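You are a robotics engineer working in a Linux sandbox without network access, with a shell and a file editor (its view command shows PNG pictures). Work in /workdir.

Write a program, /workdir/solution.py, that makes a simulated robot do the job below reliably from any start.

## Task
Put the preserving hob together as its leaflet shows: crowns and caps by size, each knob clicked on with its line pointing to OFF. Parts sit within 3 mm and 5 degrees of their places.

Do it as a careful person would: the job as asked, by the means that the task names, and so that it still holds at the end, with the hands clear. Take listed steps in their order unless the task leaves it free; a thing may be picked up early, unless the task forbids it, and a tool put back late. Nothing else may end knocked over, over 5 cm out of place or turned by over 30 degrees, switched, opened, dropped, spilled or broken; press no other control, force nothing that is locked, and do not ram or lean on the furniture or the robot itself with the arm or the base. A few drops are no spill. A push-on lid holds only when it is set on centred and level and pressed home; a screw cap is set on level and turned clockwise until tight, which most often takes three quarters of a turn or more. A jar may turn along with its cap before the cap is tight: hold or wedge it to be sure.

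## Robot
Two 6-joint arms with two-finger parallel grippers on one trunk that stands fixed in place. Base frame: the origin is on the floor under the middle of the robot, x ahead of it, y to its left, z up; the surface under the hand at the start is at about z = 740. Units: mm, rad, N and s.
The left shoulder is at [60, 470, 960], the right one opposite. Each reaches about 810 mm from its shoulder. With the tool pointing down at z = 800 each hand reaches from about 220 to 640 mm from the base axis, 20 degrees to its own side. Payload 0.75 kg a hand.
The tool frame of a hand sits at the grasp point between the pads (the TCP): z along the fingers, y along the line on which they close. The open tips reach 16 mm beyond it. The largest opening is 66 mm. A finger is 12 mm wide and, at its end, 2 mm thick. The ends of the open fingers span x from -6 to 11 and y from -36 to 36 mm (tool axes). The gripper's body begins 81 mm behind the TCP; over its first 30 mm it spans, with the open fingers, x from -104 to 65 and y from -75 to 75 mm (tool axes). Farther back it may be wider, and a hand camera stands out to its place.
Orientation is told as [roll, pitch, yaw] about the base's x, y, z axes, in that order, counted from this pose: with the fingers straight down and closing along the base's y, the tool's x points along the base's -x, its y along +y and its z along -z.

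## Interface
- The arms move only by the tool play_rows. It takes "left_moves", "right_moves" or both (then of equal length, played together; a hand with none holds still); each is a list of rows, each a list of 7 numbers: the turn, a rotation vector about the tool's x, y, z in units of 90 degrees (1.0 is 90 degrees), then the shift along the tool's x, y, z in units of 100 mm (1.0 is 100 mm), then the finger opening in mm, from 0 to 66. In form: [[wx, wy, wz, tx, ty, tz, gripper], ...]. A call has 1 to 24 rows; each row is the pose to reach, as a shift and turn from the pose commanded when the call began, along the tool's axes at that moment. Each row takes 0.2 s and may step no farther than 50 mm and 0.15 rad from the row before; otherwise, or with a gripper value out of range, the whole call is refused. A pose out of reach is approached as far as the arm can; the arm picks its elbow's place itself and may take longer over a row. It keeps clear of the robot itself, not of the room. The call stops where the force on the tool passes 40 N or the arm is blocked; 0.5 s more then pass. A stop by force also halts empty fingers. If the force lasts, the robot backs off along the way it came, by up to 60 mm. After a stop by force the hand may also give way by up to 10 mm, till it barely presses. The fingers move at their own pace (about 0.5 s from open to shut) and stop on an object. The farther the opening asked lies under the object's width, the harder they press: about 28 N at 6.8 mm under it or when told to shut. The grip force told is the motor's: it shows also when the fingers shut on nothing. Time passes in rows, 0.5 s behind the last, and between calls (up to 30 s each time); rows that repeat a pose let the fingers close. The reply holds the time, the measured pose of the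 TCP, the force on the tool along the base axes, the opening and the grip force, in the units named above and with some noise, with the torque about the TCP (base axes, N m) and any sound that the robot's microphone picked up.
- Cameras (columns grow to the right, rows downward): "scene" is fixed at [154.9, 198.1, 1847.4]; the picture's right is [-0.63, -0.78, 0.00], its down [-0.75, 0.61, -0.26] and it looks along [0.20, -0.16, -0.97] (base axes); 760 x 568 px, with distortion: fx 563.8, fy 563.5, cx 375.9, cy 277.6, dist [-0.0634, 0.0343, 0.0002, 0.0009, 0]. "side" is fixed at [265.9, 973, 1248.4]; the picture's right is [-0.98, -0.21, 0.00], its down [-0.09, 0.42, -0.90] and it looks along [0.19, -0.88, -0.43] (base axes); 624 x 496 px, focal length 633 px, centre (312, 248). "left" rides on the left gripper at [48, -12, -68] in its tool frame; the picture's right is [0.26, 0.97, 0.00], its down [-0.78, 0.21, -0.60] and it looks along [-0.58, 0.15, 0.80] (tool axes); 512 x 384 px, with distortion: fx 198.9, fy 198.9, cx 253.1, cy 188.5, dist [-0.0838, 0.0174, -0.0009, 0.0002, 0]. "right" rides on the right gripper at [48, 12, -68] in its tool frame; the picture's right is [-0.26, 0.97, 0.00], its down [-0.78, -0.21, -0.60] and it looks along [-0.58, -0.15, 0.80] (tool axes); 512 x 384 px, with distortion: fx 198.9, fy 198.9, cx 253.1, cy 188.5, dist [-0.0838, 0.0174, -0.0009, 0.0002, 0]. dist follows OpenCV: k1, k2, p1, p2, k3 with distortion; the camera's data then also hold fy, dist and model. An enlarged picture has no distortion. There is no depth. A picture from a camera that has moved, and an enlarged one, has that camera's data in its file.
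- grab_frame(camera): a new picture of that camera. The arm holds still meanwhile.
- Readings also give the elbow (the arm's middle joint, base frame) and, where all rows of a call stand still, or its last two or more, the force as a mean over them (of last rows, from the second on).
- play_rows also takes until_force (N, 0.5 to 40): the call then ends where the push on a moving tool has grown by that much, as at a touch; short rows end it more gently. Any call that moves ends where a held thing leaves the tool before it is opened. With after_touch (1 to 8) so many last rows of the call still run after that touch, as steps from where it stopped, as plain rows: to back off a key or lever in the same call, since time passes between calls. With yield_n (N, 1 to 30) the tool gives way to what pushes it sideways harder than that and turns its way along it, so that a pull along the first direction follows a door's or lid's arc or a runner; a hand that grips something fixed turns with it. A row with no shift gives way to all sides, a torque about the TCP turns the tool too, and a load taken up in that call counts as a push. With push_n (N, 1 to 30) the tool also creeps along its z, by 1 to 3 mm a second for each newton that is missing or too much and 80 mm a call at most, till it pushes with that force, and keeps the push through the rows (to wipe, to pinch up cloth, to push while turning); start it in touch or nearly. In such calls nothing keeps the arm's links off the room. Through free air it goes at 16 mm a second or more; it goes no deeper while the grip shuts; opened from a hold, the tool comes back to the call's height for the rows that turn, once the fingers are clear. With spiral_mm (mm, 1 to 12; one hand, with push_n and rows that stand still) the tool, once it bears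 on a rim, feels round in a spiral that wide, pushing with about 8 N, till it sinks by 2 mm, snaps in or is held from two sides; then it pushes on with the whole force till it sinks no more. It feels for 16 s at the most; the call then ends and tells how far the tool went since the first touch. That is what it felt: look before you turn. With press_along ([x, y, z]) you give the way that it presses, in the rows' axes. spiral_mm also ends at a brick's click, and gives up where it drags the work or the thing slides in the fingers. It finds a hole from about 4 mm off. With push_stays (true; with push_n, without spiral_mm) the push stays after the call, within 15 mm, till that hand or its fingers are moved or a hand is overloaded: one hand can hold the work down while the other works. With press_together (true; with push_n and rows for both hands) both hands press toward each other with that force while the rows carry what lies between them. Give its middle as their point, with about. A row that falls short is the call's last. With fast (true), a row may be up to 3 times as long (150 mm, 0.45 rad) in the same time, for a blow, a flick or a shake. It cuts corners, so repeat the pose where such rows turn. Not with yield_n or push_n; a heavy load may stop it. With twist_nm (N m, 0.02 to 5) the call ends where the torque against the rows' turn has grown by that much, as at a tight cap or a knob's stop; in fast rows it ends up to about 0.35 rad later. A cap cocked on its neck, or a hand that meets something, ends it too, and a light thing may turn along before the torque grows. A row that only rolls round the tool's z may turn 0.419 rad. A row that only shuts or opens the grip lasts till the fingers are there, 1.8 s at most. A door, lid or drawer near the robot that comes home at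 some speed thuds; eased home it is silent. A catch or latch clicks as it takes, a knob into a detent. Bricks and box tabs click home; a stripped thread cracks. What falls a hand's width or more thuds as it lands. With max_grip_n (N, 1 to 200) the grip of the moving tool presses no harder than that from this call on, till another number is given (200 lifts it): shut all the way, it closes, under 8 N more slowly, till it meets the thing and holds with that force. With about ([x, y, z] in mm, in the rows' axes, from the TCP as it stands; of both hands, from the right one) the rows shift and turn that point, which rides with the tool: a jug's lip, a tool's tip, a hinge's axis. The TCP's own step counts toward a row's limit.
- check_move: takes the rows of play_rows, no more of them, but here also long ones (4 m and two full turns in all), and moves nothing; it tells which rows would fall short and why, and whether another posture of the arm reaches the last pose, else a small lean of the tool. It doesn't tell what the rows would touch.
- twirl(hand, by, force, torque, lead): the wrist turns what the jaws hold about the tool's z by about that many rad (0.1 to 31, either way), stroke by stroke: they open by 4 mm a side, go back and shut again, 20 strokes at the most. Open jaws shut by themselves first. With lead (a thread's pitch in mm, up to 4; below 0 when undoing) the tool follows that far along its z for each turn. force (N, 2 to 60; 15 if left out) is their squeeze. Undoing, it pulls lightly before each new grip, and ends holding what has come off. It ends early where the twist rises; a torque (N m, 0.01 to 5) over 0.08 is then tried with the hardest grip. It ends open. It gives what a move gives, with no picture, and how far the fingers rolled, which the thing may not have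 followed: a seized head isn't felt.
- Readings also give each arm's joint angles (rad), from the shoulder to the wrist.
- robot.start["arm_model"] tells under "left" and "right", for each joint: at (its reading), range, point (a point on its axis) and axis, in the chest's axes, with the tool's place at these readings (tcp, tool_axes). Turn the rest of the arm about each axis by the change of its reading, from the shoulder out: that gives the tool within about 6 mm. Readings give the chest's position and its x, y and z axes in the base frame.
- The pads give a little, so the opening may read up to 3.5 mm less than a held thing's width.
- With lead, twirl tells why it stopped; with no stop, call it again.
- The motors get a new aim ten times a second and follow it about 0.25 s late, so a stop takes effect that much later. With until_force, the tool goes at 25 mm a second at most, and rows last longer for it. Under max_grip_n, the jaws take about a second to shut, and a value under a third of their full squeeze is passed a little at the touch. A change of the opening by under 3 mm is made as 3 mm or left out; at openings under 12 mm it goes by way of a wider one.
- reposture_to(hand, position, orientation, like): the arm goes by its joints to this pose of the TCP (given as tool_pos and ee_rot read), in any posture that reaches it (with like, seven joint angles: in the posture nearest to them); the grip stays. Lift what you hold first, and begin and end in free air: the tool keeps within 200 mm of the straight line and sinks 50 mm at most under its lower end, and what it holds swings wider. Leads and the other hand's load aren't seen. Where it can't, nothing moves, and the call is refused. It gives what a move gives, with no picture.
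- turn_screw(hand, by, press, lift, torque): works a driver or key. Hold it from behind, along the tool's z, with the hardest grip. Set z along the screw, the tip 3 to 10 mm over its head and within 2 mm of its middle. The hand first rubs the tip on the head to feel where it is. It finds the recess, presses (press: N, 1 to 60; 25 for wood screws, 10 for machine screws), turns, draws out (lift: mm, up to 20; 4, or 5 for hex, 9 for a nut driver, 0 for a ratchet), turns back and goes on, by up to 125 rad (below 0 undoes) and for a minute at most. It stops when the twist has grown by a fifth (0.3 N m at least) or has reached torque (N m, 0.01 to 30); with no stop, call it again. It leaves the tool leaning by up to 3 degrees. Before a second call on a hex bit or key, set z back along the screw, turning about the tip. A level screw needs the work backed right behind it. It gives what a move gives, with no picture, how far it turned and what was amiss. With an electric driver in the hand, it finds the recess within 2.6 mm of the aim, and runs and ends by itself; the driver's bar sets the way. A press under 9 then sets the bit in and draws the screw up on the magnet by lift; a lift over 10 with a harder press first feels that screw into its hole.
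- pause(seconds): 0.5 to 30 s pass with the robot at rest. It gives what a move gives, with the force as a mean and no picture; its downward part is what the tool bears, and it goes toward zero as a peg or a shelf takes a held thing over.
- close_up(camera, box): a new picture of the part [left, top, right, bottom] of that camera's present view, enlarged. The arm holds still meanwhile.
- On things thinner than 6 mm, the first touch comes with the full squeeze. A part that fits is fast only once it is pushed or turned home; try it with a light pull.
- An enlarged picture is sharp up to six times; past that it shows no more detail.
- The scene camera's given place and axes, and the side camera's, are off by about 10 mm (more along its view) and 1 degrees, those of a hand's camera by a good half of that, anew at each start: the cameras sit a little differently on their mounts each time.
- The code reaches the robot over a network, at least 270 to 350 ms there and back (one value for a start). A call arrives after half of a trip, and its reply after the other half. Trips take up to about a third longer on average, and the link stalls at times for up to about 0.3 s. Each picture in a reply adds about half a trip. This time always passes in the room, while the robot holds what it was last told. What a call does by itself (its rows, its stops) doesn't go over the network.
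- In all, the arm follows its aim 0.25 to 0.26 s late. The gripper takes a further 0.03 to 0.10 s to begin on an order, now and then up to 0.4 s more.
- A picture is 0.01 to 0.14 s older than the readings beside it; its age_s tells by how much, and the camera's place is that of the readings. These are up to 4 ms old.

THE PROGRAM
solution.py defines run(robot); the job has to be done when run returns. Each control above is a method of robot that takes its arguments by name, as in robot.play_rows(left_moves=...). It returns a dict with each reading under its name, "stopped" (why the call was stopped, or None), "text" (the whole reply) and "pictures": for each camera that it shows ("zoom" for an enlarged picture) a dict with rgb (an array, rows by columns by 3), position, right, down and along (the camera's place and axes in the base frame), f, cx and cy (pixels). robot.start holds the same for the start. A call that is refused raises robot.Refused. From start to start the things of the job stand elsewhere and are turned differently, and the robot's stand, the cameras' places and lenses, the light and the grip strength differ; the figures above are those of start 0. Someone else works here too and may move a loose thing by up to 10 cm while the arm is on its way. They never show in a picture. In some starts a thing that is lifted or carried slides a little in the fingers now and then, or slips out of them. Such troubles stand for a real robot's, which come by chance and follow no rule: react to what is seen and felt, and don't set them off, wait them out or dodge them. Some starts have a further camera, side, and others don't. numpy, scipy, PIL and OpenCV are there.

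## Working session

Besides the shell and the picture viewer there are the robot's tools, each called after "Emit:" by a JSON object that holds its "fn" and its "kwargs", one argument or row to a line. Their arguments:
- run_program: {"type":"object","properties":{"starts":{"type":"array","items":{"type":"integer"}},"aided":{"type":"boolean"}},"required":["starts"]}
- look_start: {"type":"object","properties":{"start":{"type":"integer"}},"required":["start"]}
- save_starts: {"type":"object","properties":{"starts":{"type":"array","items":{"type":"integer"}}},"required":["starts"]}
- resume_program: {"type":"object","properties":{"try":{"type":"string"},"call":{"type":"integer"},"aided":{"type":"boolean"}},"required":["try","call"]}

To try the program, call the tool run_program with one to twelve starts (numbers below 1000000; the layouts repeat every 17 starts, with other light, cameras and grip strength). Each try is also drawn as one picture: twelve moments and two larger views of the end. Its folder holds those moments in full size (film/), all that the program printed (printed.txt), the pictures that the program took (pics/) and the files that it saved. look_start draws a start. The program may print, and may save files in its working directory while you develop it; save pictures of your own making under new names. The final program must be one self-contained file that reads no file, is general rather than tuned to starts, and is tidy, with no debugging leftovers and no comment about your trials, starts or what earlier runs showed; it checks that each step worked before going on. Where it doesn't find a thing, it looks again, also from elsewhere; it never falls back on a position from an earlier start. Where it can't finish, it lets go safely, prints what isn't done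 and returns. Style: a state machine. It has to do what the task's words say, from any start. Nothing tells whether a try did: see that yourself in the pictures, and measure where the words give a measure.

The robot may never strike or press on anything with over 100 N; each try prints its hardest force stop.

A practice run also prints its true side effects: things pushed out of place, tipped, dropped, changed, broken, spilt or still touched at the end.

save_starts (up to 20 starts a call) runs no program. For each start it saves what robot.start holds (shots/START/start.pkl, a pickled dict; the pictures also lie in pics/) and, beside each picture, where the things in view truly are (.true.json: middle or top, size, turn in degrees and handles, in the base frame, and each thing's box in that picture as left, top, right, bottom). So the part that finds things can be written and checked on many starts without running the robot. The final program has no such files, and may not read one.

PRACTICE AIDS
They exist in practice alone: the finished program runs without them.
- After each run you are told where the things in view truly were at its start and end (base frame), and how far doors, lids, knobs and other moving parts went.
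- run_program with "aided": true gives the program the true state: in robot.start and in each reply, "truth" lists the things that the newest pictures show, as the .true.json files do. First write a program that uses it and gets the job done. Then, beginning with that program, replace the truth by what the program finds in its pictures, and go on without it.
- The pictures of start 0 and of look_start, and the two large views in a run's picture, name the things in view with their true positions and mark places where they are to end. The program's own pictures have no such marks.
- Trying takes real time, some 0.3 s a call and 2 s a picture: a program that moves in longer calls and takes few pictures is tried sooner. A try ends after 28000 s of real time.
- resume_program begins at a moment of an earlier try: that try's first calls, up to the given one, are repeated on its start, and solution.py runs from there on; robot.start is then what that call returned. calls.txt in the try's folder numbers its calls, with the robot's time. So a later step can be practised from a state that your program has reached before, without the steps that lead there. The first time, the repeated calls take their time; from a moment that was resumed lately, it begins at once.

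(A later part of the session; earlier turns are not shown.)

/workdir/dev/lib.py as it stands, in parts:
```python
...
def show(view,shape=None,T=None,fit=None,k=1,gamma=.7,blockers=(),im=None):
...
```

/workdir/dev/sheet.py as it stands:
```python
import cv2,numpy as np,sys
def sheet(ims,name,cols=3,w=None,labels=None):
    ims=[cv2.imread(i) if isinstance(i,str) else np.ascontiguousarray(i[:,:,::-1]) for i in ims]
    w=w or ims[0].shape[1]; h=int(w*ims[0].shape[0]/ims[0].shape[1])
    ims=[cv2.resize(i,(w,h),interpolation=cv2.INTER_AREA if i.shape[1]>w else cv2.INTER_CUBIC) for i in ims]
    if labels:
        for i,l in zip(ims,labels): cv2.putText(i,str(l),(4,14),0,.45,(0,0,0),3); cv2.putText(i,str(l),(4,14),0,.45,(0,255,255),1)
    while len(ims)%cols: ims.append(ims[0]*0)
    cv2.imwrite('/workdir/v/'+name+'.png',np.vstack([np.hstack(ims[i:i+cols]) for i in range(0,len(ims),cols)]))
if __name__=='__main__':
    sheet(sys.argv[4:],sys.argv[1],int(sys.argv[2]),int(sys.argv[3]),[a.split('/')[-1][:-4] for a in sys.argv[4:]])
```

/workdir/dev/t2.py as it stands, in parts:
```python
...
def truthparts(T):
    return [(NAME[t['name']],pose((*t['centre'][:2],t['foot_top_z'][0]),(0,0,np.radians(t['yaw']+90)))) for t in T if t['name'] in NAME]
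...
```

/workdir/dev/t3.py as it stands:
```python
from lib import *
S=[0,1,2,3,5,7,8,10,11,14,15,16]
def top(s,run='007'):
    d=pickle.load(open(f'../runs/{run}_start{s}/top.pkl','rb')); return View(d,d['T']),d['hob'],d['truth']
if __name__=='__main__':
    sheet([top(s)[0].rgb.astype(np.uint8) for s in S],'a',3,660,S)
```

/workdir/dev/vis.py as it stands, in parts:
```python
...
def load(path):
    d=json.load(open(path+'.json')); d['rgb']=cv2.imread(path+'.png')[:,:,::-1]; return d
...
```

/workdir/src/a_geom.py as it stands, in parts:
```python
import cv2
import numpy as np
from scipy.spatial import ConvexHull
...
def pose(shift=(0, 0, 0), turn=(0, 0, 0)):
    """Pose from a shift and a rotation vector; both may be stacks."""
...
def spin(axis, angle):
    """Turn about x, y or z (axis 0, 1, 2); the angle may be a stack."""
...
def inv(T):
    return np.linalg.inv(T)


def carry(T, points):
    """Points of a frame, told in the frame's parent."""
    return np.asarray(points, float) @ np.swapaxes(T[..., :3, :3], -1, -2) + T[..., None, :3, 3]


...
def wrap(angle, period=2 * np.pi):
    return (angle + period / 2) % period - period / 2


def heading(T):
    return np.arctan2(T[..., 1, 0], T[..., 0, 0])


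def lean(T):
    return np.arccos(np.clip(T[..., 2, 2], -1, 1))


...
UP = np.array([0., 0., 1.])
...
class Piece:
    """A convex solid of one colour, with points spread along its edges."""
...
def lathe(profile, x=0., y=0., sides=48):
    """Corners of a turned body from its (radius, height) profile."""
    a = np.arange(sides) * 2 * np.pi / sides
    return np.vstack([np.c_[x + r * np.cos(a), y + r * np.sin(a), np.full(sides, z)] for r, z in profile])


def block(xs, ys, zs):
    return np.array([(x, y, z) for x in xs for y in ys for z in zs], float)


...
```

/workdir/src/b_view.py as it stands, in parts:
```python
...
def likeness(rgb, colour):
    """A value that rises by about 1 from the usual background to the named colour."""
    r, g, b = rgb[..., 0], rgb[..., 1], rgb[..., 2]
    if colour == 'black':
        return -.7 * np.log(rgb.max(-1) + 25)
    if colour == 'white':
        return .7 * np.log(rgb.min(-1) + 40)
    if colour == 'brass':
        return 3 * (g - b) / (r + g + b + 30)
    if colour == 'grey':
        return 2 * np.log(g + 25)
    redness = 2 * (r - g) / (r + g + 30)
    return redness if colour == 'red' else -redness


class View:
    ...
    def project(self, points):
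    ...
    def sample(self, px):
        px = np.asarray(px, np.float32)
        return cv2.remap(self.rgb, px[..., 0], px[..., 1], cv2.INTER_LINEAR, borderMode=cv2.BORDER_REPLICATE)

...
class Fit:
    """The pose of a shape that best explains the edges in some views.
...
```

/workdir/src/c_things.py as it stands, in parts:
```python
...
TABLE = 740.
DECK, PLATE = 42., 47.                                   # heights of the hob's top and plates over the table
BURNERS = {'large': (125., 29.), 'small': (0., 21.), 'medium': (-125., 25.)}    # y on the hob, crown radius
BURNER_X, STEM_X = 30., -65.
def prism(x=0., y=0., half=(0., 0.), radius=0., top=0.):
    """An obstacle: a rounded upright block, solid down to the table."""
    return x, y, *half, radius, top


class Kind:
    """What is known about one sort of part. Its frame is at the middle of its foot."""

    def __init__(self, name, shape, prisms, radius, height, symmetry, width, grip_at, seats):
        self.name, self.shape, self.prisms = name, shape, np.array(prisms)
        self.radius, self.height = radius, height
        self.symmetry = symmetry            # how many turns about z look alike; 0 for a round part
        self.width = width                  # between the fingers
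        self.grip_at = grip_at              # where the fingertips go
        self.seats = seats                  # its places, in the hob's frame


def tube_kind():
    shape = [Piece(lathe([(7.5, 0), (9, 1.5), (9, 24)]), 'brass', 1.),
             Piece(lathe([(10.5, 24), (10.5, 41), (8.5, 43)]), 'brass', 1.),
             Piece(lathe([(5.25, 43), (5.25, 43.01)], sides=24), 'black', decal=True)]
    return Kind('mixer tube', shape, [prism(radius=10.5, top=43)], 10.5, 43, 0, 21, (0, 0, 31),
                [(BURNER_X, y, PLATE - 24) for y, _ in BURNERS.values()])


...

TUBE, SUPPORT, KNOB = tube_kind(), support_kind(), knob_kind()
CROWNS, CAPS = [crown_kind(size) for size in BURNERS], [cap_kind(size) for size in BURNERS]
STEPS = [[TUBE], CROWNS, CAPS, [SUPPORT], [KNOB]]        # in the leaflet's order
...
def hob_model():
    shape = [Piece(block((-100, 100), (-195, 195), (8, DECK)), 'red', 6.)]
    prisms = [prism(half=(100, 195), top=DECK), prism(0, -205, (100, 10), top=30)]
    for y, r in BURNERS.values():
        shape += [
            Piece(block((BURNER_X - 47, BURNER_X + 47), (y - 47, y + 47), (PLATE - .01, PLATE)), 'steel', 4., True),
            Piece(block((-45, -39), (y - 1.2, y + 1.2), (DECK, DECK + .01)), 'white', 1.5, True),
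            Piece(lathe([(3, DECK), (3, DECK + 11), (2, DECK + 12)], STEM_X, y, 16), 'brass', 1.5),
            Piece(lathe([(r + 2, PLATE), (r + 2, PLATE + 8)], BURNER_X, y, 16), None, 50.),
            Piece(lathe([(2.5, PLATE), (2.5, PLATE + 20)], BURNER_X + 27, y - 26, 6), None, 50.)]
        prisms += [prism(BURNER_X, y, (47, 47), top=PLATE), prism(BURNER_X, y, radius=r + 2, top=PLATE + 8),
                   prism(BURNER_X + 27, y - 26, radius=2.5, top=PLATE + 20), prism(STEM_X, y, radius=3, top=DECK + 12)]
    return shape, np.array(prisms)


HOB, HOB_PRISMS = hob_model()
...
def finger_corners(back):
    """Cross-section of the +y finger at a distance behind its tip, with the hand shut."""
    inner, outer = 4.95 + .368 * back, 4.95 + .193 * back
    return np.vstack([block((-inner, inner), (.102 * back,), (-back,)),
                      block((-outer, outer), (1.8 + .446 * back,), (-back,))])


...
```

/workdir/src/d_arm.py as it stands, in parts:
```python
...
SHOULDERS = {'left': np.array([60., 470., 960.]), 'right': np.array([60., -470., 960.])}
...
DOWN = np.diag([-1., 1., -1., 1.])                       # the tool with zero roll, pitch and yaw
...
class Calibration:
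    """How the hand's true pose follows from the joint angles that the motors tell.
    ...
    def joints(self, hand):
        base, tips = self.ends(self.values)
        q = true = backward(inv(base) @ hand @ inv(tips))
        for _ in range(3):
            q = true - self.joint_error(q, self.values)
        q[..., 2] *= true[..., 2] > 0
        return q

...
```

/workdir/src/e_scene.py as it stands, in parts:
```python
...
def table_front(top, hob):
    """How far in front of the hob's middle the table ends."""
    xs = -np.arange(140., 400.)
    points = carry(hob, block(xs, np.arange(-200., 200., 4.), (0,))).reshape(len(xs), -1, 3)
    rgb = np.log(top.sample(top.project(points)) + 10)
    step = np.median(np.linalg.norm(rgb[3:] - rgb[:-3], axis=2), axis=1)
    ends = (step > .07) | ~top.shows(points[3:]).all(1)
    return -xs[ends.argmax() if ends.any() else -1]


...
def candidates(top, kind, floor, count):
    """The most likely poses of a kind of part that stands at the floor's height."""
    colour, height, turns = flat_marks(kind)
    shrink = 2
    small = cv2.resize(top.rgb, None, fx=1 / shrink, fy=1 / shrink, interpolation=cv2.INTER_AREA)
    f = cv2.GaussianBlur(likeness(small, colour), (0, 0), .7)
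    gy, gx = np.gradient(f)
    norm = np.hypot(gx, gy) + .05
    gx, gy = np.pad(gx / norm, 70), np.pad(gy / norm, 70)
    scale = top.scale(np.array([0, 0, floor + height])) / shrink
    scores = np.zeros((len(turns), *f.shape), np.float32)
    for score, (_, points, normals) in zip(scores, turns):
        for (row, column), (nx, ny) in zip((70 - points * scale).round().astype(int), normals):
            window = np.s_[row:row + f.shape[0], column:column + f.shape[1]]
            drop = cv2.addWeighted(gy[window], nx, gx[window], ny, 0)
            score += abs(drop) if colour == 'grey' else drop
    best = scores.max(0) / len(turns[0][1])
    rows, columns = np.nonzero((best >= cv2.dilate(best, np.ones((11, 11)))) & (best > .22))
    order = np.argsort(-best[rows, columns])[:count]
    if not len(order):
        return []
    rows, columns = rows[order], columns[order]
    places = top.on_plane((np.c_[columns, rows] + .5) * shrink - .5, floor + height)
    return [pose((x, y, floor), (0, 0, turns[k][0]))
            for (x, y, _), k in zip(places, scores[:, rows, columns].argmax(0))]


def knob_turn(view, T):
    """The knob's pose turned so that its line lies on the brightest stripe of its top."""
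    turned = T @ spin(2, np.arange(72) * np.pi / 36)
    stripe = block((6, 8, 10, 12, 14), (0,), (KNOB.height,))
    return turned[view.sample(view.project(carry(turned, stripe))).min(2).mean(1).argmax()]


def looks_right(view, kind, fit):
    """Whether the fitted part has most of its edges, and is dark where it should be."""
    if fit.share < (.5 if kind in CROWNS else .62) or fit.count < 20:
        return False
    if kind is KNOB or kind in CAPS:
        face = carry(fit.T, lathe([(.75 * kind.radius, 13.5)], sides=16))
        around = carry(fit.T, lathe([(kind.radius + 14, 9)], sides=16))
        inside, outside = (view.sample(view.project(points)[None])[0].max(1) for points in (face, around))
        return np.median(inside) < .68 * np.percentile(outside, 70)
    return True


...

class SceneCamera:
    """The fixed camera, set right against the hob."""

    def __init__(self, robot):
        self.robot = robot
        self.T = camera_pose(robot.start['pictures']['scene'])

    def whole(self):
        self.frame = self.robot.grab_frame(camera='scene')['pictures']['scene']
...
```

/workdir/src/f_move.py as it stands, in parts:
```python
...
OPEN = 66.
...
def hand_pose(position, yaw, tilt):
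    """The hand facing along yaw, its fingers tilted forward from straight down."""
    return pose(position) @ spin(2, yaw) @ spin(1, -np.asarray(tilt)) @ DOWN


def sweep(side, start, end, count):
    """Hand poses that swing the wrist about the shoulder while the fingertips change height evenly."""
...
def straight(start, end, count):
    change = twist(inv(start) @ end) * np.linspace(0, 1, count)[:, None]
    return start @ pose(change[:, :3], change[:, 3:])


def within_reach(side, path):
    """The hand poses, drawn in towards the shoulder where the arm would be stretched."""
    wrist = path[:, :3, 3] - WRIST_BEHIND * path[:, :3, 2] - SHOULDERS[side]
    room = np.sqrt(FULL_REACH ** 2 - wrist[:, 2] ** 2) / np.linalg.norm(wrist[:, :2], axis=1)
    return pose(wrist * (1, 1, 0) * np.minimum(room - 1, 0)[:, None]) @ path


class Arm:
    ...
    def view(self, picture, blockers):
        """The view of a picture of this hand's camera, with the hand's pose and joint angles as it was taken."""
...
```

```bash
cd /workdir/dev; sed -i "s|return View(d,d\['T'\]),d\['hob'\],d\['truth'\]|return View(d,d['T']),d['hob'],json.load(open(f'../shots/{s%17}/pics/000_scene.true.json'))['things'][-1:]+d['truth']|" t3.py; python3 t4.py
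```

```text
0 252 [1.01 0.75] 1.2 mtu  0.62/2  lcr  0.77/0  scr  0.63/0  mcr  0.76/0  lca  1.00/0  sca  0.93/0  mca  1.00/0  psu  0.87/2  kkn  0.90/2 
1 252 [1.36 0.86] 1.1 mtu  0.64/2  lcr  0.70/0  scr  0.69/0  mcr  0.79/0  lca  1.00/0  sca  1.00/0  mca  1.00/0  psu  0.86/2  kkn  0.95/3 
2 251 [0.8  1.09] 1.1 mtu  0.89/2  lcr  0.83/0  scr  0.66/0  mcr  0.65/0  lca  1.00/0  sca  1.00/0  mca  1.00/0  psu  0.85/2  kkn  0.95/2 
3 252 [1.66 3.98] 1.1 mtu  0.85/2  lcr  0.60/0 [(0.51, 'medium crown')] scr  0.52/1  mcr  0.80/0  lca  1.00/0  sca  1.00/0  mca  1.00/0  psu  0.87/2  kkn  0.94/2 
5 252 [1.11 0.65] 1.1 mtu  0.78/2  lcr  0.71/0  scr  0.69/2  mcr  0.73/1  lca  1.00/0  sca  1.00/0  mca  1.00/0  psu  0.88/2  kkn  0.93/2 
7 251 [1.88 0.52] 1.2 mtu  0.67/2  lcr  0.73/0  scr  0.62/1  mcr  0.79/0  lca  0.98/0  sca  1.00/0  mca  1.00/0  psu  0.89/2  kkn  0.94/2 
8 251 [1.19 1.6 ] 1.2 mtu  0.82/2  lcr  0.73/0 [(0.53, 'large cap')] scr  0.70/0  mcr  0.81/0  lca  1.00/0  sca  1.00/0  mca  1.00/0  psu  0.83/2  kkn  0.96/2 
10 252 [1.15 2.01] 1.2 mtu MISSING 0.80/1  lcr  0.81/0  scr  0.74/0  mcr  0.61/0  lca  1.00/1  sca  1.00/0  mca  1.00/0  psu  0.94/2  kkn  0.96/2 
11 252 [1.93 0.85] 1.2 mtu  0.76/2  lcr  0.52/0  scr  0.51/1  mcr  0.67/0  lca  1.00/0  sca  1.00/0  mca  1.00/0  psu  0.93/2  kkn  0.97/2 
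14 252 [0.87 0.97] 1.1 mtu  0.80/2  lcr  0.84/0  scr  0.75/0 [(0.55, 'knob')] mcr  0.71/0 [(0.53, 'small crown')] lca  1.00/0  sca  1.00/0  mca  1.00/0  psu  0.90/2  kkn  0.94/2 
15 148 [1.59 0.95] 1.1 mtu MISSING 0.95/2  lcr  0.81/0  scr  0.86/0  mcr  0.88/0  lca  1.00/0  sca  0.91/0  mca  0.98/0  psu  0.98/2  kkn  0.94/2 
16 252 [1.13 0.84] 1.1 mtu  0.73/2  lcr  0.77/0 [(0.5, 'medium crown')] scr  0.75/1  mcr  0.75/0  lca  1.00/1  sca  1.00/0  mca  1.00/1  psu  0.94/2  kkn  0.93/2 
```

```bash
cd /workdir/dev; cat > t5.py <<'E'
from t3 import *
from t2 import truthparts
ims=[];lab=[]
for s,kinds in ((0,[TUBE]),(10,[TUBE]),(15,[TUBE]),(3,CROWNS),(11,CROWNS),(14,CROWNS)):
    v,hob,truth=top(s); P=truthparts(truth); c=np.array([t['centre'] for t in truth if t['name']=='preserving hob'][0])[:2]+[0,10]; W=hob@inv(pose((*c,TABLE)))
    for k,T in P:
        if k in kinds:
            T=W@T; f=Fit([v],k.shape,T,np.r_[4,4,0,0,0,0],(3,2,1,.7),blockers=[(HOB,hob)]); u=v.project(T[:3,3]+[0,0,20]).astype(int)
            w=36 if k is TUBE else 56; im=show(v,fit=f,k=3,gamma=1)[3*(u[1]-w):3*(u[1]+w),3*(u[0]-w):3*(u[0]+w)]; ims.append(im); lab.append(f'{s} {f.share:.2f}')
sheet(ims,'a',6,280,lab)
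E
python3 t5.py
```

```text
(no output)
```

View /workdir/v/a.png

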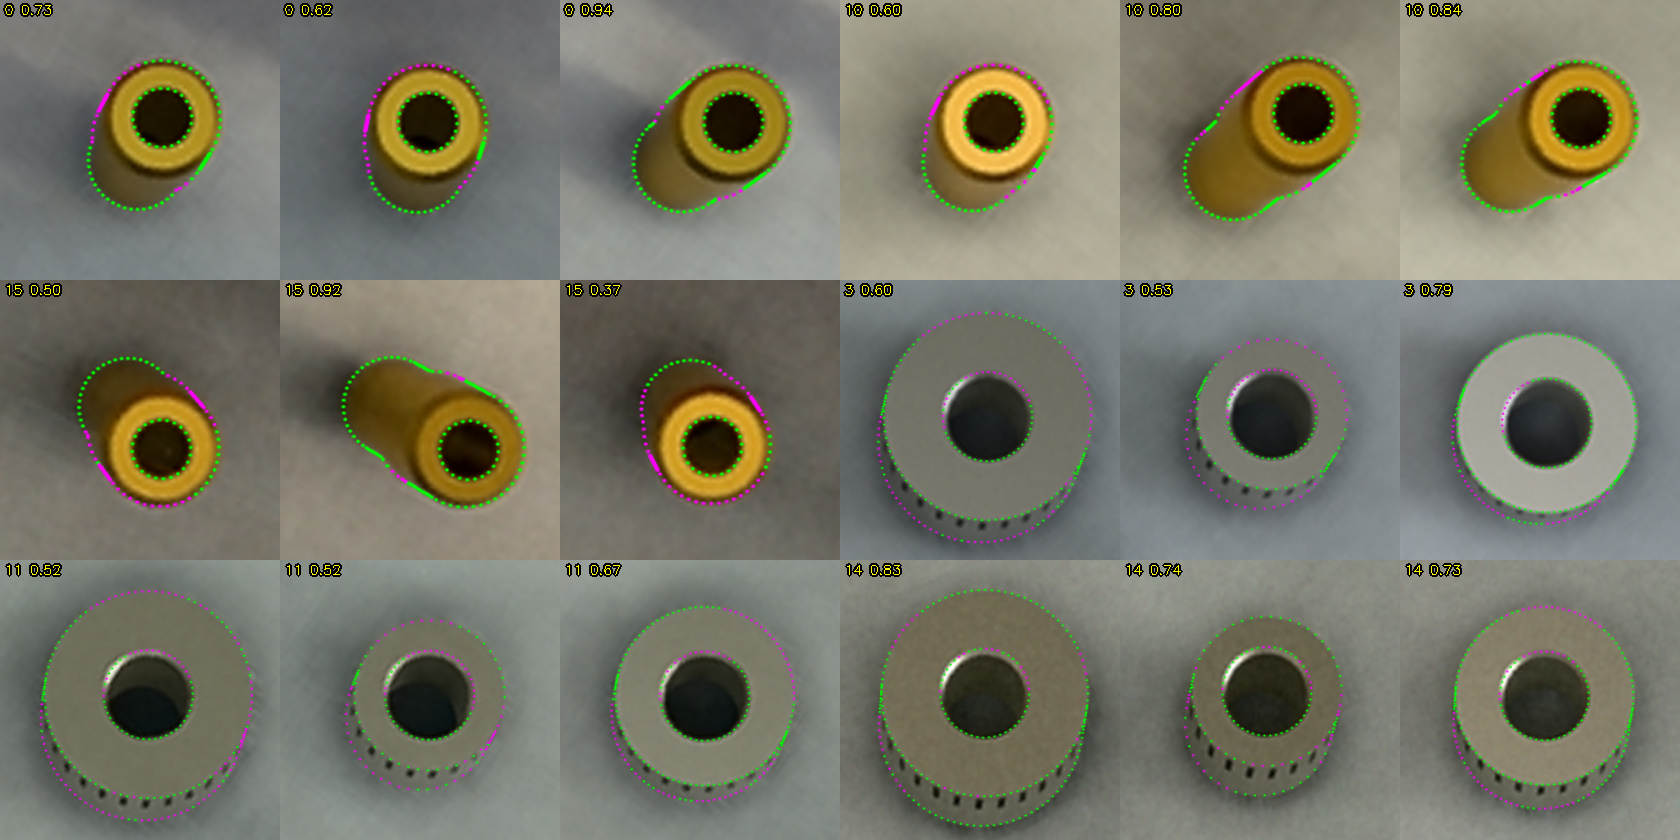

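```bash
cd /workdir/src; python3 - <<'E'
s=open('b_view.py').read()
s=s.replace("""    if colour == 'grey':
        return 2 * np.log(g + 25)
""","""    if colour == 'grey':                                 # brightness and hue: a step of either sign counts
        return 2 * np.log(g + 25) + 3j * np.log((r + 40) / (b + 40))
""")
open('b_view.py','w').write(s)
s=open('c_things.py').read()
s=s.replace("""             Piece(lathe([(5.25, 43)""","""             Piece(lathe([(8.5, 43), (8.5, 43.01)], sides=24), 'grey', decal=True),
             Piece(lathe([(5.25, 43)""")
open('c_things.py','w').write(s)
s=open('e_scene.py').read()
s=s.replace("""    f = cv2.GaussianBlur(likeness(small, colour), (0, 0), .7)
    gy, gx = np.gradient(f)
    norm = np.hypot(gx, gy) + .05
""","""    f = likeness(cv2.GaussianBlur(small, (0, 0), .7), colour)
    gy, gx = np.gradient(f)
    norm = np.hypot(abs(gx), abs(gy)) + .05
""").replace("drop = cv2.addWeighted(gy[window], nx, gx[window], ny, 0)","drop = gy[window] * np.float32(nx) + gx[window] * np.float32(ny)")
a=s.index('def looks_right'); b=s.index('class SceneCamera')
s=s[:a]+'''def looks_right(view, kind, T):
    """Whether the picture has the colours that a loose part of this kind would give it."""
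    def ring(radius, z):
        return view.sample(view.project(carry(T, lathe([(radius, z)], sides=16)))[None])[0]

    def light(radius, z):
        return np.median(ring(radius, z).max(1))

    around = np.percentile(ring(kind.radius + 14, 9).max(1), 70)
    if kind is TUBE:
        return np.median(likeness(ring(7, 43), 'brass')) > .5 and light(3, 43) < .7 * light(7, 43)
    if kind in CROWNS:
        return light(6, 25) < .8 * light(17, 25) and light(17, 25) > .55 * around
    return kind is SUPPORT or light(.75 * kind.radius, 13.5) < .68 * around


def fit_standing(view, kind, guess, things=()):
    """Fit a part that stands level near the guess; None if there is none."""
    spread = np.r_[4, 4, 0, 0, 0, .1 * bool(kind.symmetry)]
    if kind is KNOB:
        guess = knob_turn(view, Fit([view], kind.shape[:1], guess, spread * (1, 1, 1, 1, 1, 0), (4, 2)).T)
    fit = Fit([view], kind.shape, guess, spread, (5 if kind is TUBE else 3, 2, 2), blockers=things)
    return fit if fit.share > kind.least_share and looks_right(view, kind, fit.T) else None


'''+s[b:]
s=s.replace("ends = (step > .07)","ends = (step > .12)")
open('e_scene.py','w').write(s)
s=open('c_things.py').read()
s=s.replace("""        self.seats = seats  ""","""        self.least_share = .62 if shape[0].colour == 'black' else .42     # of its edges, for it to count as seen
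        self.seats = seats  """)
open('c_things.py','w').write(s)
E
cd ../dev; python3 t4.py; cat > t6.py <<'E'
from t3 import *
for s in S:
    top_,hob,truth=top(s); xs = -np.arange(140., 400.)
    points = carry(hob, block(xs, np.arange(-200., 200., 4.), (0,))).reshape(len(xs), -1, 3)
    rgb = np.log(top_.sample(top_.project(points)) + 10)
    step = np.median(np.linalg.norm(rgb[3:] - rgb[:-3], axis=2), axis=1); print(s,step[:105].max(),step[105:125].max())
E
python3 t6.py
```

```text
0 252 [0.99 0.75] 1.4 mtu  0.65/2  lcr  0.84/0  scr  0.78/0  mcr  0.85/0  lca  1.00/0  sca  1.00/0  mca  1.00/0  psu  0.94/2  kkn  0.96/2 
1 252 [1.55 0.84] 1.2 mtu  0.65/2  lcr  0.86/0 [(0.53, 'medium crown')] scr  0.87/0  mcr  0.83/0 [(0.43, 'small crown')] lca  1.00/0  sca  1.00/0  mca  1.00/0  psu  0.90/2  kkn  0.97/3 
2 252 [3.03 0.93] 1.3 mtu  0.56/2  lcr  0.89/0  scr  0.77/0  mcr  0.74/0  lca  1.00/0  sca  1.00/0  mca  1.00/0  psu  0.92/2  kkn  0.96/2 
3 253 [1.74 3.74] 1.2 mtu  0.62/2  lcr  0.81/0 [(0.56, 'medium crown')] scr  0.77/0  mcr  0.82/0  lca  1.00/0  sca  1.00/0  mca  1.00/0  psu  0.95/2  kkn  0.98/2 
5 252 [1.1  0.73] 1.3 mtu  0.72/2  lcr  0.84/0  scr  0.81/0  mcr  0.88/0  lca  1.00/0  sca  1.00/0  mca  1.00/0  psu  0.91/2  kkn  0.98/2 
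7 252 [1.33 0.49] 1.3 mtu MISSING 0.68/1  lcr  0.86/0 [(0.52, 'medium crown')] scr  0.77/0  mcr  0.87/0  lca  0.98/0  sca  1.00/0  mca  1.00/0  psu  0.95/2  kkn  0.95/2 
8 252 [3.56 1.56] 1.2 mtu  0.54/2  lcr  0.82/0 [(0.51, 'medium crown')] scr  0.72/0  mcr  0.87/0  lca  1.00/0  sca  1.00/0  mca  1.00/0  psu  0.94/2  kkn  0.96/2 
10 252 [1.16 1.85] 1.3 mtu  0.64/2  lcr  0.87/0  scr  0.83/0  mcr  0.84/0 [(0.5, 'small crown')] lca  1.00/1  sca  1.00/0  mca  1.00/0  psu  0.99/2  kkn  0.96/2 
11 253 [1.93 0.77] 1.2 mtu  0.66/2  lcr  0.85/0 [(0.58, 'medium crown')] scr  0.81/0  mcr  0.83/0  lca  1.00/0  sca  1.00/0  mca  1.00/0  psu  0.99/2  kkn  1.00/2 
14 252 [1.15 0.94] 1.3 mtu  0.72/2  lcr  0.91/0 [(0.52, 'medium crown')] scr  0.88/0  mcr  0.85/0  lca  1.00/0  sca  1.00/0  mca  1.00/0  psu  0.91/2  kkn  0.96/2 
15 252 [1.53 0.94] 1.1 mtu  0.47/2  lcr  0.89/0  scr  0.89/0  mcr  0.93/0  lca  1.00/0  sca  0.95/0  mca  1.00/0 [(0.62, (np.float64(-39.0), np.float64(-368.0)))] psu  0.98/2  kkn  0.96/2 
16 252 [1.08 0.71] 1.3 mtu  0.72/2  lcr  0.87/0  scr  0.82/0  mcr  0.88/0  lca  1.00/1  sca  1.00/0  mca  1.00/0  psu  0.97/2  kkn  0.95/2 
0 0.049568728 0.8609793
1 0.034631938 1.1300262
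2 0.056977645 0.986655
3 0.049011044 0.9320748
5 0.050347544 1.3095778
7 0.03897527 0.6453823
8 0.05914557 1.0540948
10 0.038955644 0.77562046
11 0.0439346 0.774886
14 0.049783107 0.8746285
15 0.07823959 0.8278407
16 0.030795202 1.0284845
```

```bash
cd /workdir/src; python3 - <<'E'
s=open('c_things.py').read()
s=s.replace("""             Piece(lathe([(8.5, 43), (8.5, 43.01)], sides=24), 'grey', decal=True),
""","")
s=s.replace(".62 if shape[0].colour == 'black' else .42     #",".65 if shape[0].colour == 'black' else .45     #")
open('c_things.py','w').write(s)
s=open('e_scene.py').read()
s=s.replace("ends = (step > .12)","ends = (step > .3)")
open('e_scene.py','w').write(s)
E
cd ../dev; python3 t4.py | cut -c1-60
```

```text
0 252 [0.99 0.75] 1.4 mtu  0.71/2  lcr  0.84/0  scr  0.78/0 
1 252 [1.36 0.84] 1.2 mtu  0.71/2  lcr  0.86/0 [(0.53, 'medi
2 252 [0.8  0.93] 1.3 mtu  0.92/2  lcr  0.89/0  scr  0.77/0 
3 253 [1.74 3.74] 1.2 mtu  0.92/2  lcr  0.81/0 [(0.56, 'medi
5 252 [1.1  0.73] 1.2 mtu  0.82/2  lcr  0.84/0  scr  0.81/0 
7 253 [2.53 0.49] 1.3 mtu  0.63/3  lcr  0.86/0 [(0.52, 'medi
8 252 [1.17 1.56] 1.3 mtu  0.92/2  lcr  0.82/0 [(0.51, 'medi
10 252 [1.16 1.85] 1.3 mtu  0.69/2  lcr  0.87/0  scr  0.83/0
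11 253 [1.93 0.77] 1.3 mtu  0.78/2  lcr  0.85/0 [(0.58, 'med
14 252 [1.15 0.94] 1.3 mtu  0.82/2  lcr  0.91/0 [(0.52, 'med
15 252 [1.53 0.94] 1.3 mtu MISSING 0.56/2  lcr  0.89/0  scr 
16 252 [1.08 0.71] 1.3 mtu  0.79/2  lcr  0.87/0  scr  0.82/0
```

```bash
cd /workdir/src; cat > c_things.py.new <<'E'
E
rm c_things.py.new; python3 - <<'E'
s=open('c_things.py').read()
a=s.index('class Kind:'); b=s.index('TUBE, SUPPORT, KNOB =')
s=s[:a]+'''@dataclass(eq=False)
class Kind:
    """What is known about one sort of part. Its frame is at the middle of its foot."""
    name: str
    shape: list
    prisms: list
    radius: float
    height: float
    symmetry: int           # how many turns about z look alike; 0 for a round part
    least_share: float      # of its edges must be found for it to count as seen
    width: float            # between the fingers
    grip_at: tuple          # where the fingertips go
    seats: list             # its places, in the hob's frame
    depth: float            # how far it sinks from first meeting its seat
    let_go: float           # how far above its seat the fingers may open


def tube_kind():
    shape = [Piece(lathe([(7.5, 0), (9, 1.5), (9, 24)]), 'brass', 1.),
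             Piece(lathe([(10.5, 24), (10.5, 41), (8.5, 43)]), 'brass', 1.),
             Piece(lathe([(5.25, 43), (5.25, 43.01)], sides=24), 'black', decal=True)]
    return Kind('mixer tube', shape, [prism(radius=10.5, top=43)], radius=10.5, height=43, symmetry=0,
                least_share=.3, width=21, grip_at=(0, 0, 30), depth=24, let_go=10,
                seats=[(BURNER_X, y, PLATE - 24) for y, _ in BURNERS.values()])


def crown_kind(size):
    y, r = BURNERS[size]
    shape = [Piece(lathe([(r - 6.5, 0), (r - 5.5, 1), (r - 5.5, 7)]), None),
             Piece(lathe([(r, 7), (r, 25)]), 'grey', creases=True),
             Piece(lathe([(12.5, 25), (12.5, 25.01)]), 'grey', decal=True)]
    return Kind(size + ' crown', shape, [prism(radius=r, top=25)], radius=r, height=25, symmetry=0,
                least_share=.55, width=2 * r, grip_at=(0, 0, 14), depth=18, let_go=1,
                seats=[(BURNER_X, y, PLATE + 1)])


def cap_kind(size):
    y, r = BURNERS[size][0], BURNERS[size][1] + 1
    shape = [Piece(lathe([(9.5, 0), (10.5, 1), (10.5, 6)]), 'black'),
             Piece(lathe([(r, 6), (r, 13), (.7 * r, 14.4), (.35 * r, 15.2), (1, 15.5)]), 'black')]
    return Kind(size + ' cap', shape, [prism(radius=r, top=15.5)], radius=r, height=15.5, symmetry=0,
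                least_share=.65, width=2 * r, grip_at=(0, 0, 6.5), depth=6, let_go=.5,
                seats=[(BURNER_X, y, PLATE + 20)])


def support_kind():
    side = [block((47.8, 55), (-55, 55), (0, 8)), block((48, 55), (-3.5, 3.5), (8, 52)),
            block((18, 55), (-3.5, 3.5), (44, 52))]
    shape = [Piece(carry(spin(2, k * np.pi / 2), corners), 'black', 3.) for k in range(4) for corners in side]
    prisms = [p for s in (1, -1) for p in (
        prism(s * 36.5, 0, (18.5, 3.5), top=52), prism(0, s * 36.5, (3.5, 18.5), top=52),
        prism(s * 51.5, 0, (3.5, 55), top=8), prism(0, s * 51.5, (55, 3.5), top=8))]
    return Kind('pan support', shape, prisms, radius=78, height=52, symmetry=4,
                least_share=.65, width=7, grip_at=(-27, 0, 44), depth=5, let_go=0,
                seats=[(BURNER_X, y, DECK) for y, _ in BURNERS.values()])


def knob_kind():
    ridge = np.vstack([block((-17, 17), (-4, 4), (13, 25)), block((-15, 15), (-6, 6), (13, 25)),
                       block((-15, 15), (-4, 4), (27,))])
    shape = [Piece(lathe([(18, 0), (18, 13.5)]), 'black'), Piece(ridge, 'black'),
             Piece(block((3.5, 15.5), (-1.25, 1.25), (27, 27.01)), 'white', .7, decal=True)]
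    return Kind('knob', shape, [prism(radius=18, top=13.5), prism(half=(17, 6), top=27)], radius=18, height=27,
                symmetry=1, least_share=.65, width=12, grip_at=(0, 0, 18), depth=11, let_go=0,
                seats=[(STEM_X, y, DECK + 1) for y, _ in BURNERS.values()])


'''+s[b:]
s=s.replace("    return shape, np.array(prisms)\n","""    prisms += [prism(260 + k * 25, 0, (100, 270), top=100 + k * 55) for k in range(5)]     # the leaflet behind it
    return shape, prisms
""")
open('c_things.py','w').write(s)
s=open('a_geom.py').read()
s=s.replace("import cv2\n","from dataclasses import dataclass\n\nimport cv2\n")
open('a_geom.py','w').write(s)
E
cat > g_plan.py <<'E'


# ---------------------------------------------------------------- what stands where, and planning

ROBOT_PRISMS = [prism(-50, 0, (250, 700), top=95)] + [prism(*s[:2], radius=110, top=300) for s in SHOULDERS.values()]


@dataclass(eq=False)
class Part:
    kind: Kind
    T: np.ndarray
    seat: int = None        # the seat that it has been put on
    relays: int = 0         # how often it has been set down on the way


@dataclass
class Move:
    """One pick and place. Source and target are poses of the part, the grasp is the hand's pose on it."""
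    cost: float
    part: Part
    side: str
    grasp: np.ndarray
    source: np.ndarray
    target: np.ndarray
    seat: int = None


def hand_points(opening):
    """Points on the outside of the hand, in its frame."""
    sections = [finger_corners(back) for back in (0, 3, 6, 10, 14, 19, 24, 30, 37, 45, 54, 64, 75)]
    finger = np.vstack([np.vstack([c, (c[0] + c[2]) / 2, (c[1] + c[3]) / 2, (c[2] + c[3]) / 2]) for c in sections])
    finger[:, 1] = np.minimum(finger[:, 1], 28) + opening / 2
    return np.vstack([finger, finger * (1, -1, 1),
                      block((-30, 0, 30), np.linspace(-75, 75, 11), (-97,)),
                      block((36, 48, 60), (-28, -14, 0, 14, 28), (-72, -95)),
                      block((-110, -70), (-35, 0, 35), (-115,)),
                      block((-45, 45), (-45, 45), (-130, -215))])


def part_points(kind):
    """Points on the underside of a part."""
    if kind is SUPPORT:
        return np.vstack([block((-55, 55), np.linspace(-55, 55, 15), (0,)), block(np.linspace(-55, 55, 15), (-55, 55), (0,))])
    return lathe([(kind.radius, 0), (kind.radius / 2, 0)], sides=16)


def clearance(points, prisms, far=30.):
    """Least distance of each set of points (..., n, 3) from the prisms, up to `far`."""
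    least = np.full(points.shape[:-1], far)
    low, high = points.reshape(-1, 3).min(0) - far, points.reshape(-1, 3).max(0) + far
    for x, y, yaw, half_x, half_y, radius, top in prisms:
        size = np.hypot(half_x, half_y) + radius
        if top < low[2] or not (low[0] - size < x < high[0] + size and low[1] - size < y < high[1] + size):
            continue
        near = points[..., 2] < top + far
        dx, dy, dz = (points[near] - (x, y, top)).T
        u, v = abs(dx * np.cos(yaw) + dy * np.sin(yaw)) - half_x, abs(dy * np.cos(yaw) - dx * np.sin(yaw)) - half_y
        aside = np.hypot(np.maximum(u, 0), np.maximum(v, 0)) - radius
        least[near] = np.minimum(least[near], np.hypot(np.maximum(aside, 0), np.maximum(dz, 0)))
    return least.min(-1)


def approach_opening(kind):
    return min(OPEN, kind.width + 16)


def release_opening(kind):
    return min(OPEN, kind.width + 9)


def grasps(kind):
    """Poses of the hand on a part."""
    tilts = np.radians([0, 8, 16, 23, 29, 35, 40, 45])
    if kind is KNOB:
        return np.array([hand_pose(kind.grip_at, yaw, tilt) for yaw in (0, np.pi) for tilt in np.r_[tilts[:5], -tilts[1:5]]])
    return hand_pose(kind.grip_at, 0, tilts)


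def turns(kind):
    """The turns about z that leave a part as it was."""
    count = kind.symmetry or 24
    return spin(2, np.arange(count) * 2 * np.pi / count)


class World:
    """The hob, the parts, and the moves that the arms can make among them."""

    def __init__(self, hob, arms):
        self.hob, self.arms = hob, arms
        self.front = 0.
        self.parts = []

    def seat_pose(self, kind, seat):
        return self.hob @ pose(kind.seats[seat])

    def free_seats(self, kind):
        taken = [part.seat for part in self.parts if part.kind is kind]
        return [seat for seat in range(len(kind.seats)) if seat not in taken]

    def prisms(self, without=None):
        groups = [(ROBOT_PRISMS, pose(TABLE * UP)), (HOB_PRISMS, self.hob)]
        groups += [(part.kind.prisms, part.T) for part in self.parts if part is not without]
        return np.array([(*carry(T, [(x, y, 0)])[0, :2], heading(T), half_x, half_y, radius, T[2, 3] + top)
                         for prisms, T in groups for x, y, half_x, half_y, radius, top in prisms])

    def things(self, near, without=None):
        """The parts about a point, as things that block the view."""
        return [(part.kind.shape, part.T) for part in self.parts
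                if part is not without and np.linalg.norm(part.T[:2, 3] - near[:2]) < 260]

    def strain(self, side, hands, rise):
        """How awkward each of the hand poses is for the arm; infinite if it cannot take it and rise from it."""
        calibration = self.arms[side].calibration
        q = calibration.joints(hands)
        _, _, elbow, forearm, pitch, roll = np.moveaxis(q, -1, 0)
        raised = calibration.joints(pose(rise * UP) @ hands)[..., 2]
        able = ((elbow > .42) & (raised > .3) & (elbow < 2.3) & (abs(forearm) < 1.7)
                & (pitch > .35) & (pitch < 2.05) & (abs(roll) < 2.85))
        strain = ((lean(hands @ DOWN) / .55) ** 2 + .12 * roll ** 2 + .3 * forearm ** 2
                  + 3 * np.maximum(.6 - elbow, 0) + 3 * np.maximum(.7 - pitch, 0))
        return np.where(able, strain, np.inf)

    def options(self, side, kind, T, prisms, opening):
        """For each grasp, the cost of having the hand on a part at that pose, and the part's best turned pose."""
        turned = T @ turns(kind)
        hands = turned[None] @ grasps(kind)[:, None]
        cost = self.strain(side, hands, 60 if kind is SUPPORT else 35)
        able = np.isfinite(cost)
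        if able.any():
            room = clearance(carry(hands[able], hand_points(opening)), prisms)
            cost[able] += np.where(room > 1.5, 4 * np.exp(-room / 3.5), np.inf)
        return cost.min(1), turned[cost.argmin(1)]

    def spots(self, kind, prisms):
        """Free poses on the table between the arms where a part can be set down, with their costs."""
        places = block(np.arange(-self.front, -100., 12.), np.arange(-420., 421., 12.), (0,))
        yaws = np.arange(12 if kind is KNOB else 6 if kind is SUPPORT else 1) * (np.pi / 6 if kind is KNOB else np.pi / 12)
        poses = (self.hob @ pose(places)[:, None] @ spin(2, yaws)).reshape(-1, 4, 4)
        poses = poses[abs(poses[:, 1, 3]) < 230]
        footprints = carry(poses, part_points(kind))
        edge = carry(inv(self.hob), footprints.reshape(-1, 3))[:, 0].reshape(len(poses), -1).min(1) + self.front
        room = np.minimum(clearance(footprints, prisms, 45.), edge + (0 if kind is SUPPORT else -15))
        if kind is SUPPORT:
            room = np.minimum(room, clearance(carry(poses, block(*[np.linspace(-40, 40, 5)] * 2, (0,))), prisms, 45.))
        poses, room = poses[room > 6], room[room > 6]
        cost = 3 * np.exp(-room / 12)
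        reach = np.max([np.linalg.norm(poses[:, :2, 3] - s[:2], axis=1) for s in SHOULDERS.values()], axis=0)
        chosen = []
        for i in np.argsort(cost + np.maximum(reach - 540, 0) / 100):
            if all(np.linalg.norm(poses[i, :2, 3] - poses[j, :2, 3]) > 45
                   or abs(wrap(heading(poses[i]) - heading(poses[j]))) > .2 for j in chosen):
                chosen.append(i)
                if len(chosen) == (48 if kind.symmetry else 10):
                    break
        return zip(poses[chosen], cost[chosen])

    def plan(self, part, seats):
        """The best next move that brings a part to one of the seats, directly or by way of the table."""
        kind, prisms = part.kind, self.prisms(part)
        wide, narrow = approach_opening(kind), release_opening(kind)
        picks = {side: self.options(side, kind, part.T, prisms, wide) for side in self.arms}
        ends = {(side, seat): self.options(side, kind, pose(kind.let_go * UP) @ self.seat_pose(kind, seat), prisms, narrow)
                for side in self.arms for seat in seats}

        def leg(side, end, seat=None, extra=0.):
            g = (picks[side][0] + end[0]).argmin()
            target = end[1][g] if seat is None else pose(-kind.let_go * UP) @ end[1][g]
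            return Move(picks[side][0][g] + end[0][g] + extra, part, side, grasps(kind)[g], picks[side][1][g], target, seat)

        moves = [leg(side, end, seat) for (side, seat), end in ends.items()]
        toll = 2.5 + 6 * part.relays
        if min(move.cost for move in moves) > toll + 1:
            for spot, cost in self.spots(kind, prisms):
                there = {side: self.options(side, kind, spot, prisms, wide) for side in self.arms}
                onward = min((there[side][0] + end[0]).min() for (side, _), end in ends.items())
                moves += [leg(side, there[side], extra=toll + cost + onward) for side in self.arms]
        best = min(moves, key=lambda move: move.cost)
        return best if np.isfinite(best.cost) else None

    def route(self, side, start, end, points, prisms):
        """A path that rises from the start, crosses clear of everything and sinks to the end."""
        for z in max(start[2, 3], end[2, 3]) + np.arange(0., 170., 10.):
            over = [pose((z - T[2, 3]) * UP) @ T for T in (start, end)]
            across = within_reach(side, sweep(side, *over, 60))
            if clearance(carry(across, points), prisms).min() > 16:
                break
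        return np.vstack([straight(start, across[0], 10), across, straight(across[-1], end, 10)])
E
cd ../dev; cat > t7.py <<'E'
from lib import *
from t2 import truthparts
class A:
    def __init__(s,side): s.calibration=Calibration(side)
for s in (map(int,sys.argv[1:]) if sys.argv[1:] else range(17)):
    truth=json.load(open(f'../shots/{s}/pics/000_scene.true.json'))['things']
    for c in ('side','left','right'):
        try: truth+=[t for t in json.load(open(f'../shots/{s}/pics/000_{c}.true.json'))['things'] if t['centre'] not in [u['centre'] for u in truth]]
        except FileNotFoundError: pass
    c=np.array([t['centre'] for t in truth if t['name']=='preserving hob'][0])[:2]+[0,10]
    w=World(pose((*c,TABLE)),{h:A(h) for h in SHOULDERS}); w.front=252; w.parts=[Part(k,T) for k,T in truthparts(truth)]
    out=[];t=time.time()
    for step in STEPS:
        while True:
            todo=[p for p in w.parts if p.kind in step and p.seat is None]
            if not todo: break
            M=[m for m in (w.plan(p,w.free_seats(p.kind)) for p in ([p for p in todo if p.relays] or todo)) if m]
            if not M: out.append('FAIL '+todo[0].kind.name); break
            m=min(M,key=lambda m:m.cost); p=m.part; p.T=m.target; p.seat=m.seat; p.relays+=m.seat is None
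            out.append(f"{p.kind.name.split()[-1][:2]}{m.side[0].upper()}{'>' if m.seat is None else ''}{np.degrees(lean(m.grasp@DOWN)):.0f}({m.cost:.0f})")
    print(s,c,len(w.parts),len(out),round(time.time()-t,1),' '.join(out))
E
python3 t7.py
```

```text
0 [503.  60.] 15 21 8.0 tuL0(0) tuR16(1) tuL16(1) crR16(1) crR>8(3) crL0(0) crR>0(4) crL16(1) caR16(2) caR>0(4) caL0(1) caR>0(4) caL16(1) suL0(2) suL16(2) suL>0(6) suR23(2) knR0(0) knL0(1) knR>8(3) knL0(0)
1 [503.  10.] 15 18 3.6 tuL8(1) tuL23(2) tuL>0(4) tuR8(1) crR8(1) crR29(3) FAIL large crown caR8(1) caR29(3) caR>16(4) caL8(0) suL0(2) suL29(3) suL>0(5) suR8(1) knL0(0) knR0(0) knR16(1)
2 [553.  10.] 15 19 6.8 tuR16(1) tuL16(1) tuL35(4) crR16(1) crR35(4) crR>8(4) crL16(1) caR16(2) caR35(5) caR>8(5) caL16(2) suL8(2) suL40(5) suL>0(5) suR16(2) knR0(0) knR23(3) knR>0(3) knL0(0)
3 [553.  60.] 15 21 5.3 tuL8(1) tuL23(2) tuL>0(5) tuR23(2) crR23(2) crR>8(5) crL23(2) crR>29(6) crL8(1) caR23(2) caR>0(6) caL23(2) caR>0(6) caL16(2) suL0(2) suL23(2) suR40(5) knL0(0) knR8(1) knR>0(4) knL8(1)
4 [503.  10.] 15 18 4.1 tuL0(1) tuR8(1) tuL23(2) crR8(1) crR29(3) crR>23(5) crL0(1) caR8(1) caR29(3) caR>8(5) caL8(1) suL0(2) suL29(3) suL>0(5) suR8(1) knR0(0) knL8(1) knR16(1)
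5 [503.  60.] 15 21 6.0 tuL0(1) tuL16(2) tuL>0(4) tuR16(1) crR16(1) crR>0(4) crL16(1) crR>16(5) crL16(1) caR16(2) caR>0(5) caL16(1) caR>0(5) caL16(2) suL0(2) suL16(2) suL>16(6) suR16(2) knL0(0) knR0(1) knL0(1)
6 [503. -40.] 15 20 5.2 tuL8(1) tuR29(3) tuL>0(3) tuR0(0) crR0(0) crR16(1) crR>8(4) crL8(1) caR0(1) caR16(2) caR>0(5) caL16(2) suL8(2) suL>0(5) suR8(1) suL>16(6) suR16(2) knR0(0) knL0(1) knR0(1)
7 [553.  10.] 15 19 7.3 tuR16(1) tuL16(2) FAIL mixer tube crR16(1) crR>8(4) crL16(1) crR45(6) caR16(2) caR35(5) caR>16(5) caL16(2) suL8(2) suL>0(5) suR16(2) suL45(6) knR0(0) knR23(2) knR>0(3) knL0(0)
8 [503. 110.] 15 18 4.6 tuL0(0) tuL8(1) tuL29(3) crR23(2) crR>0(3) crL8(1) crR>16(4) crL0(0) caR23(2) caL23(3) caR>0(4) caL8(1) suL8(1) suL0(2) suL35(5) knL0(0) knL0(0) knL16(1)
9 [503.  10.] 15 19 4.2 tuL8(1) tuL23(2) tuL>0(3) tuR8(1) crR8(1) crR29(3) crR>0(4) crL8(1) caR8(1) caR29(3) caR>0(5) caL8(1) suL0(2) suL29(3) suL>0(6) suR16(2) knR0(0) knL0(1) knR16(1)
10 [553. 110.] 15 19 5.3 tuL0(0) tuL16(1) tuR29(3) crR>8(4) crL0(0) crR35(4) crR>8(4) crL16(1) caR35(4) caL35(5) caR>0(5) caL16(2) suL0(1) suL16(2) suL>35(12) suR35(5) knL0(1) knL0(1) knR16(2)
11 [553. 110.] 15 20 6.2 tuL0(0) tuL16(2) tuL35(5) crR35(4) crR>8(4) crL16(1) crR>29(6) crL8(1) caR35(4) caR>0(4) caL16(1) caR>0(4) caL8(2) suL0(2) suL16(2) suL>35(12) suR40(5) knL0(0) knL0(0) knR16(2)
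12 [553.  10.] 15 20 7.3 tuL16(1) tuL>0(4) tuR16(1) tuL35(4) crR16(1) crR35(4) crR>23(5) crL16(1) caR16(2) caR35(5) caR>0(6) caL23(2) suL8(2) suL40(5) suL>0(6) suR23(2) knR0(0) knL8(1) knL>0(4) knL16(2)
13 [503.  60.] 15 22 7.1 tuL0(0) tuL16(2) tuL>35(8) tuR16(1) crR16(1) crR>0(4) crL16(1) crR>23(5) crL0(0) caR16(2) caR>0(4) caL0(1) caR>0(5) caL16(1) suL0(2) suL16(2) suL>29(7) suR16(2) knL0(0) knR0(0) knR>0(3) knL0(0)
14 [553.  10.] 15 18 6.4 tuL16(1) tuR16(1) tuL35(4) crR16(1) crR>8(4) crL16(1) crR35(4) caR16(2) caR>0(4) caL16(2) caR35(5) suL8(2) suL40(5) suL>0(5) suR16(2) knR0(0) knL0(1) knR23(3)
15 [553.  10.] 15 19 7.9 tuR16(1) tuL16(1) tuR35(5) crR16(2) crR35(4) crR>8(4) crL16(1) caR16(2) caR35(4) caR>8(6) caL16(2) suL8(2) suL40(5) suL>0(5) suR16(2) knL0(0) knR0(0) knR>0(4) knL23(2)
16 [503. -40.] 15 19 5.3 tuR0(0) tuL8(1) tuR16(1) crR0(0) crR16(2) crR>0(4) crL8(1) caR0(1) caR16(2) caR>0(5) caL8(2) suL8(2) suL>0(5) suR8(1) suL>0(5) suR16(2) knL8(0) knR0(1) knR0(1)
```

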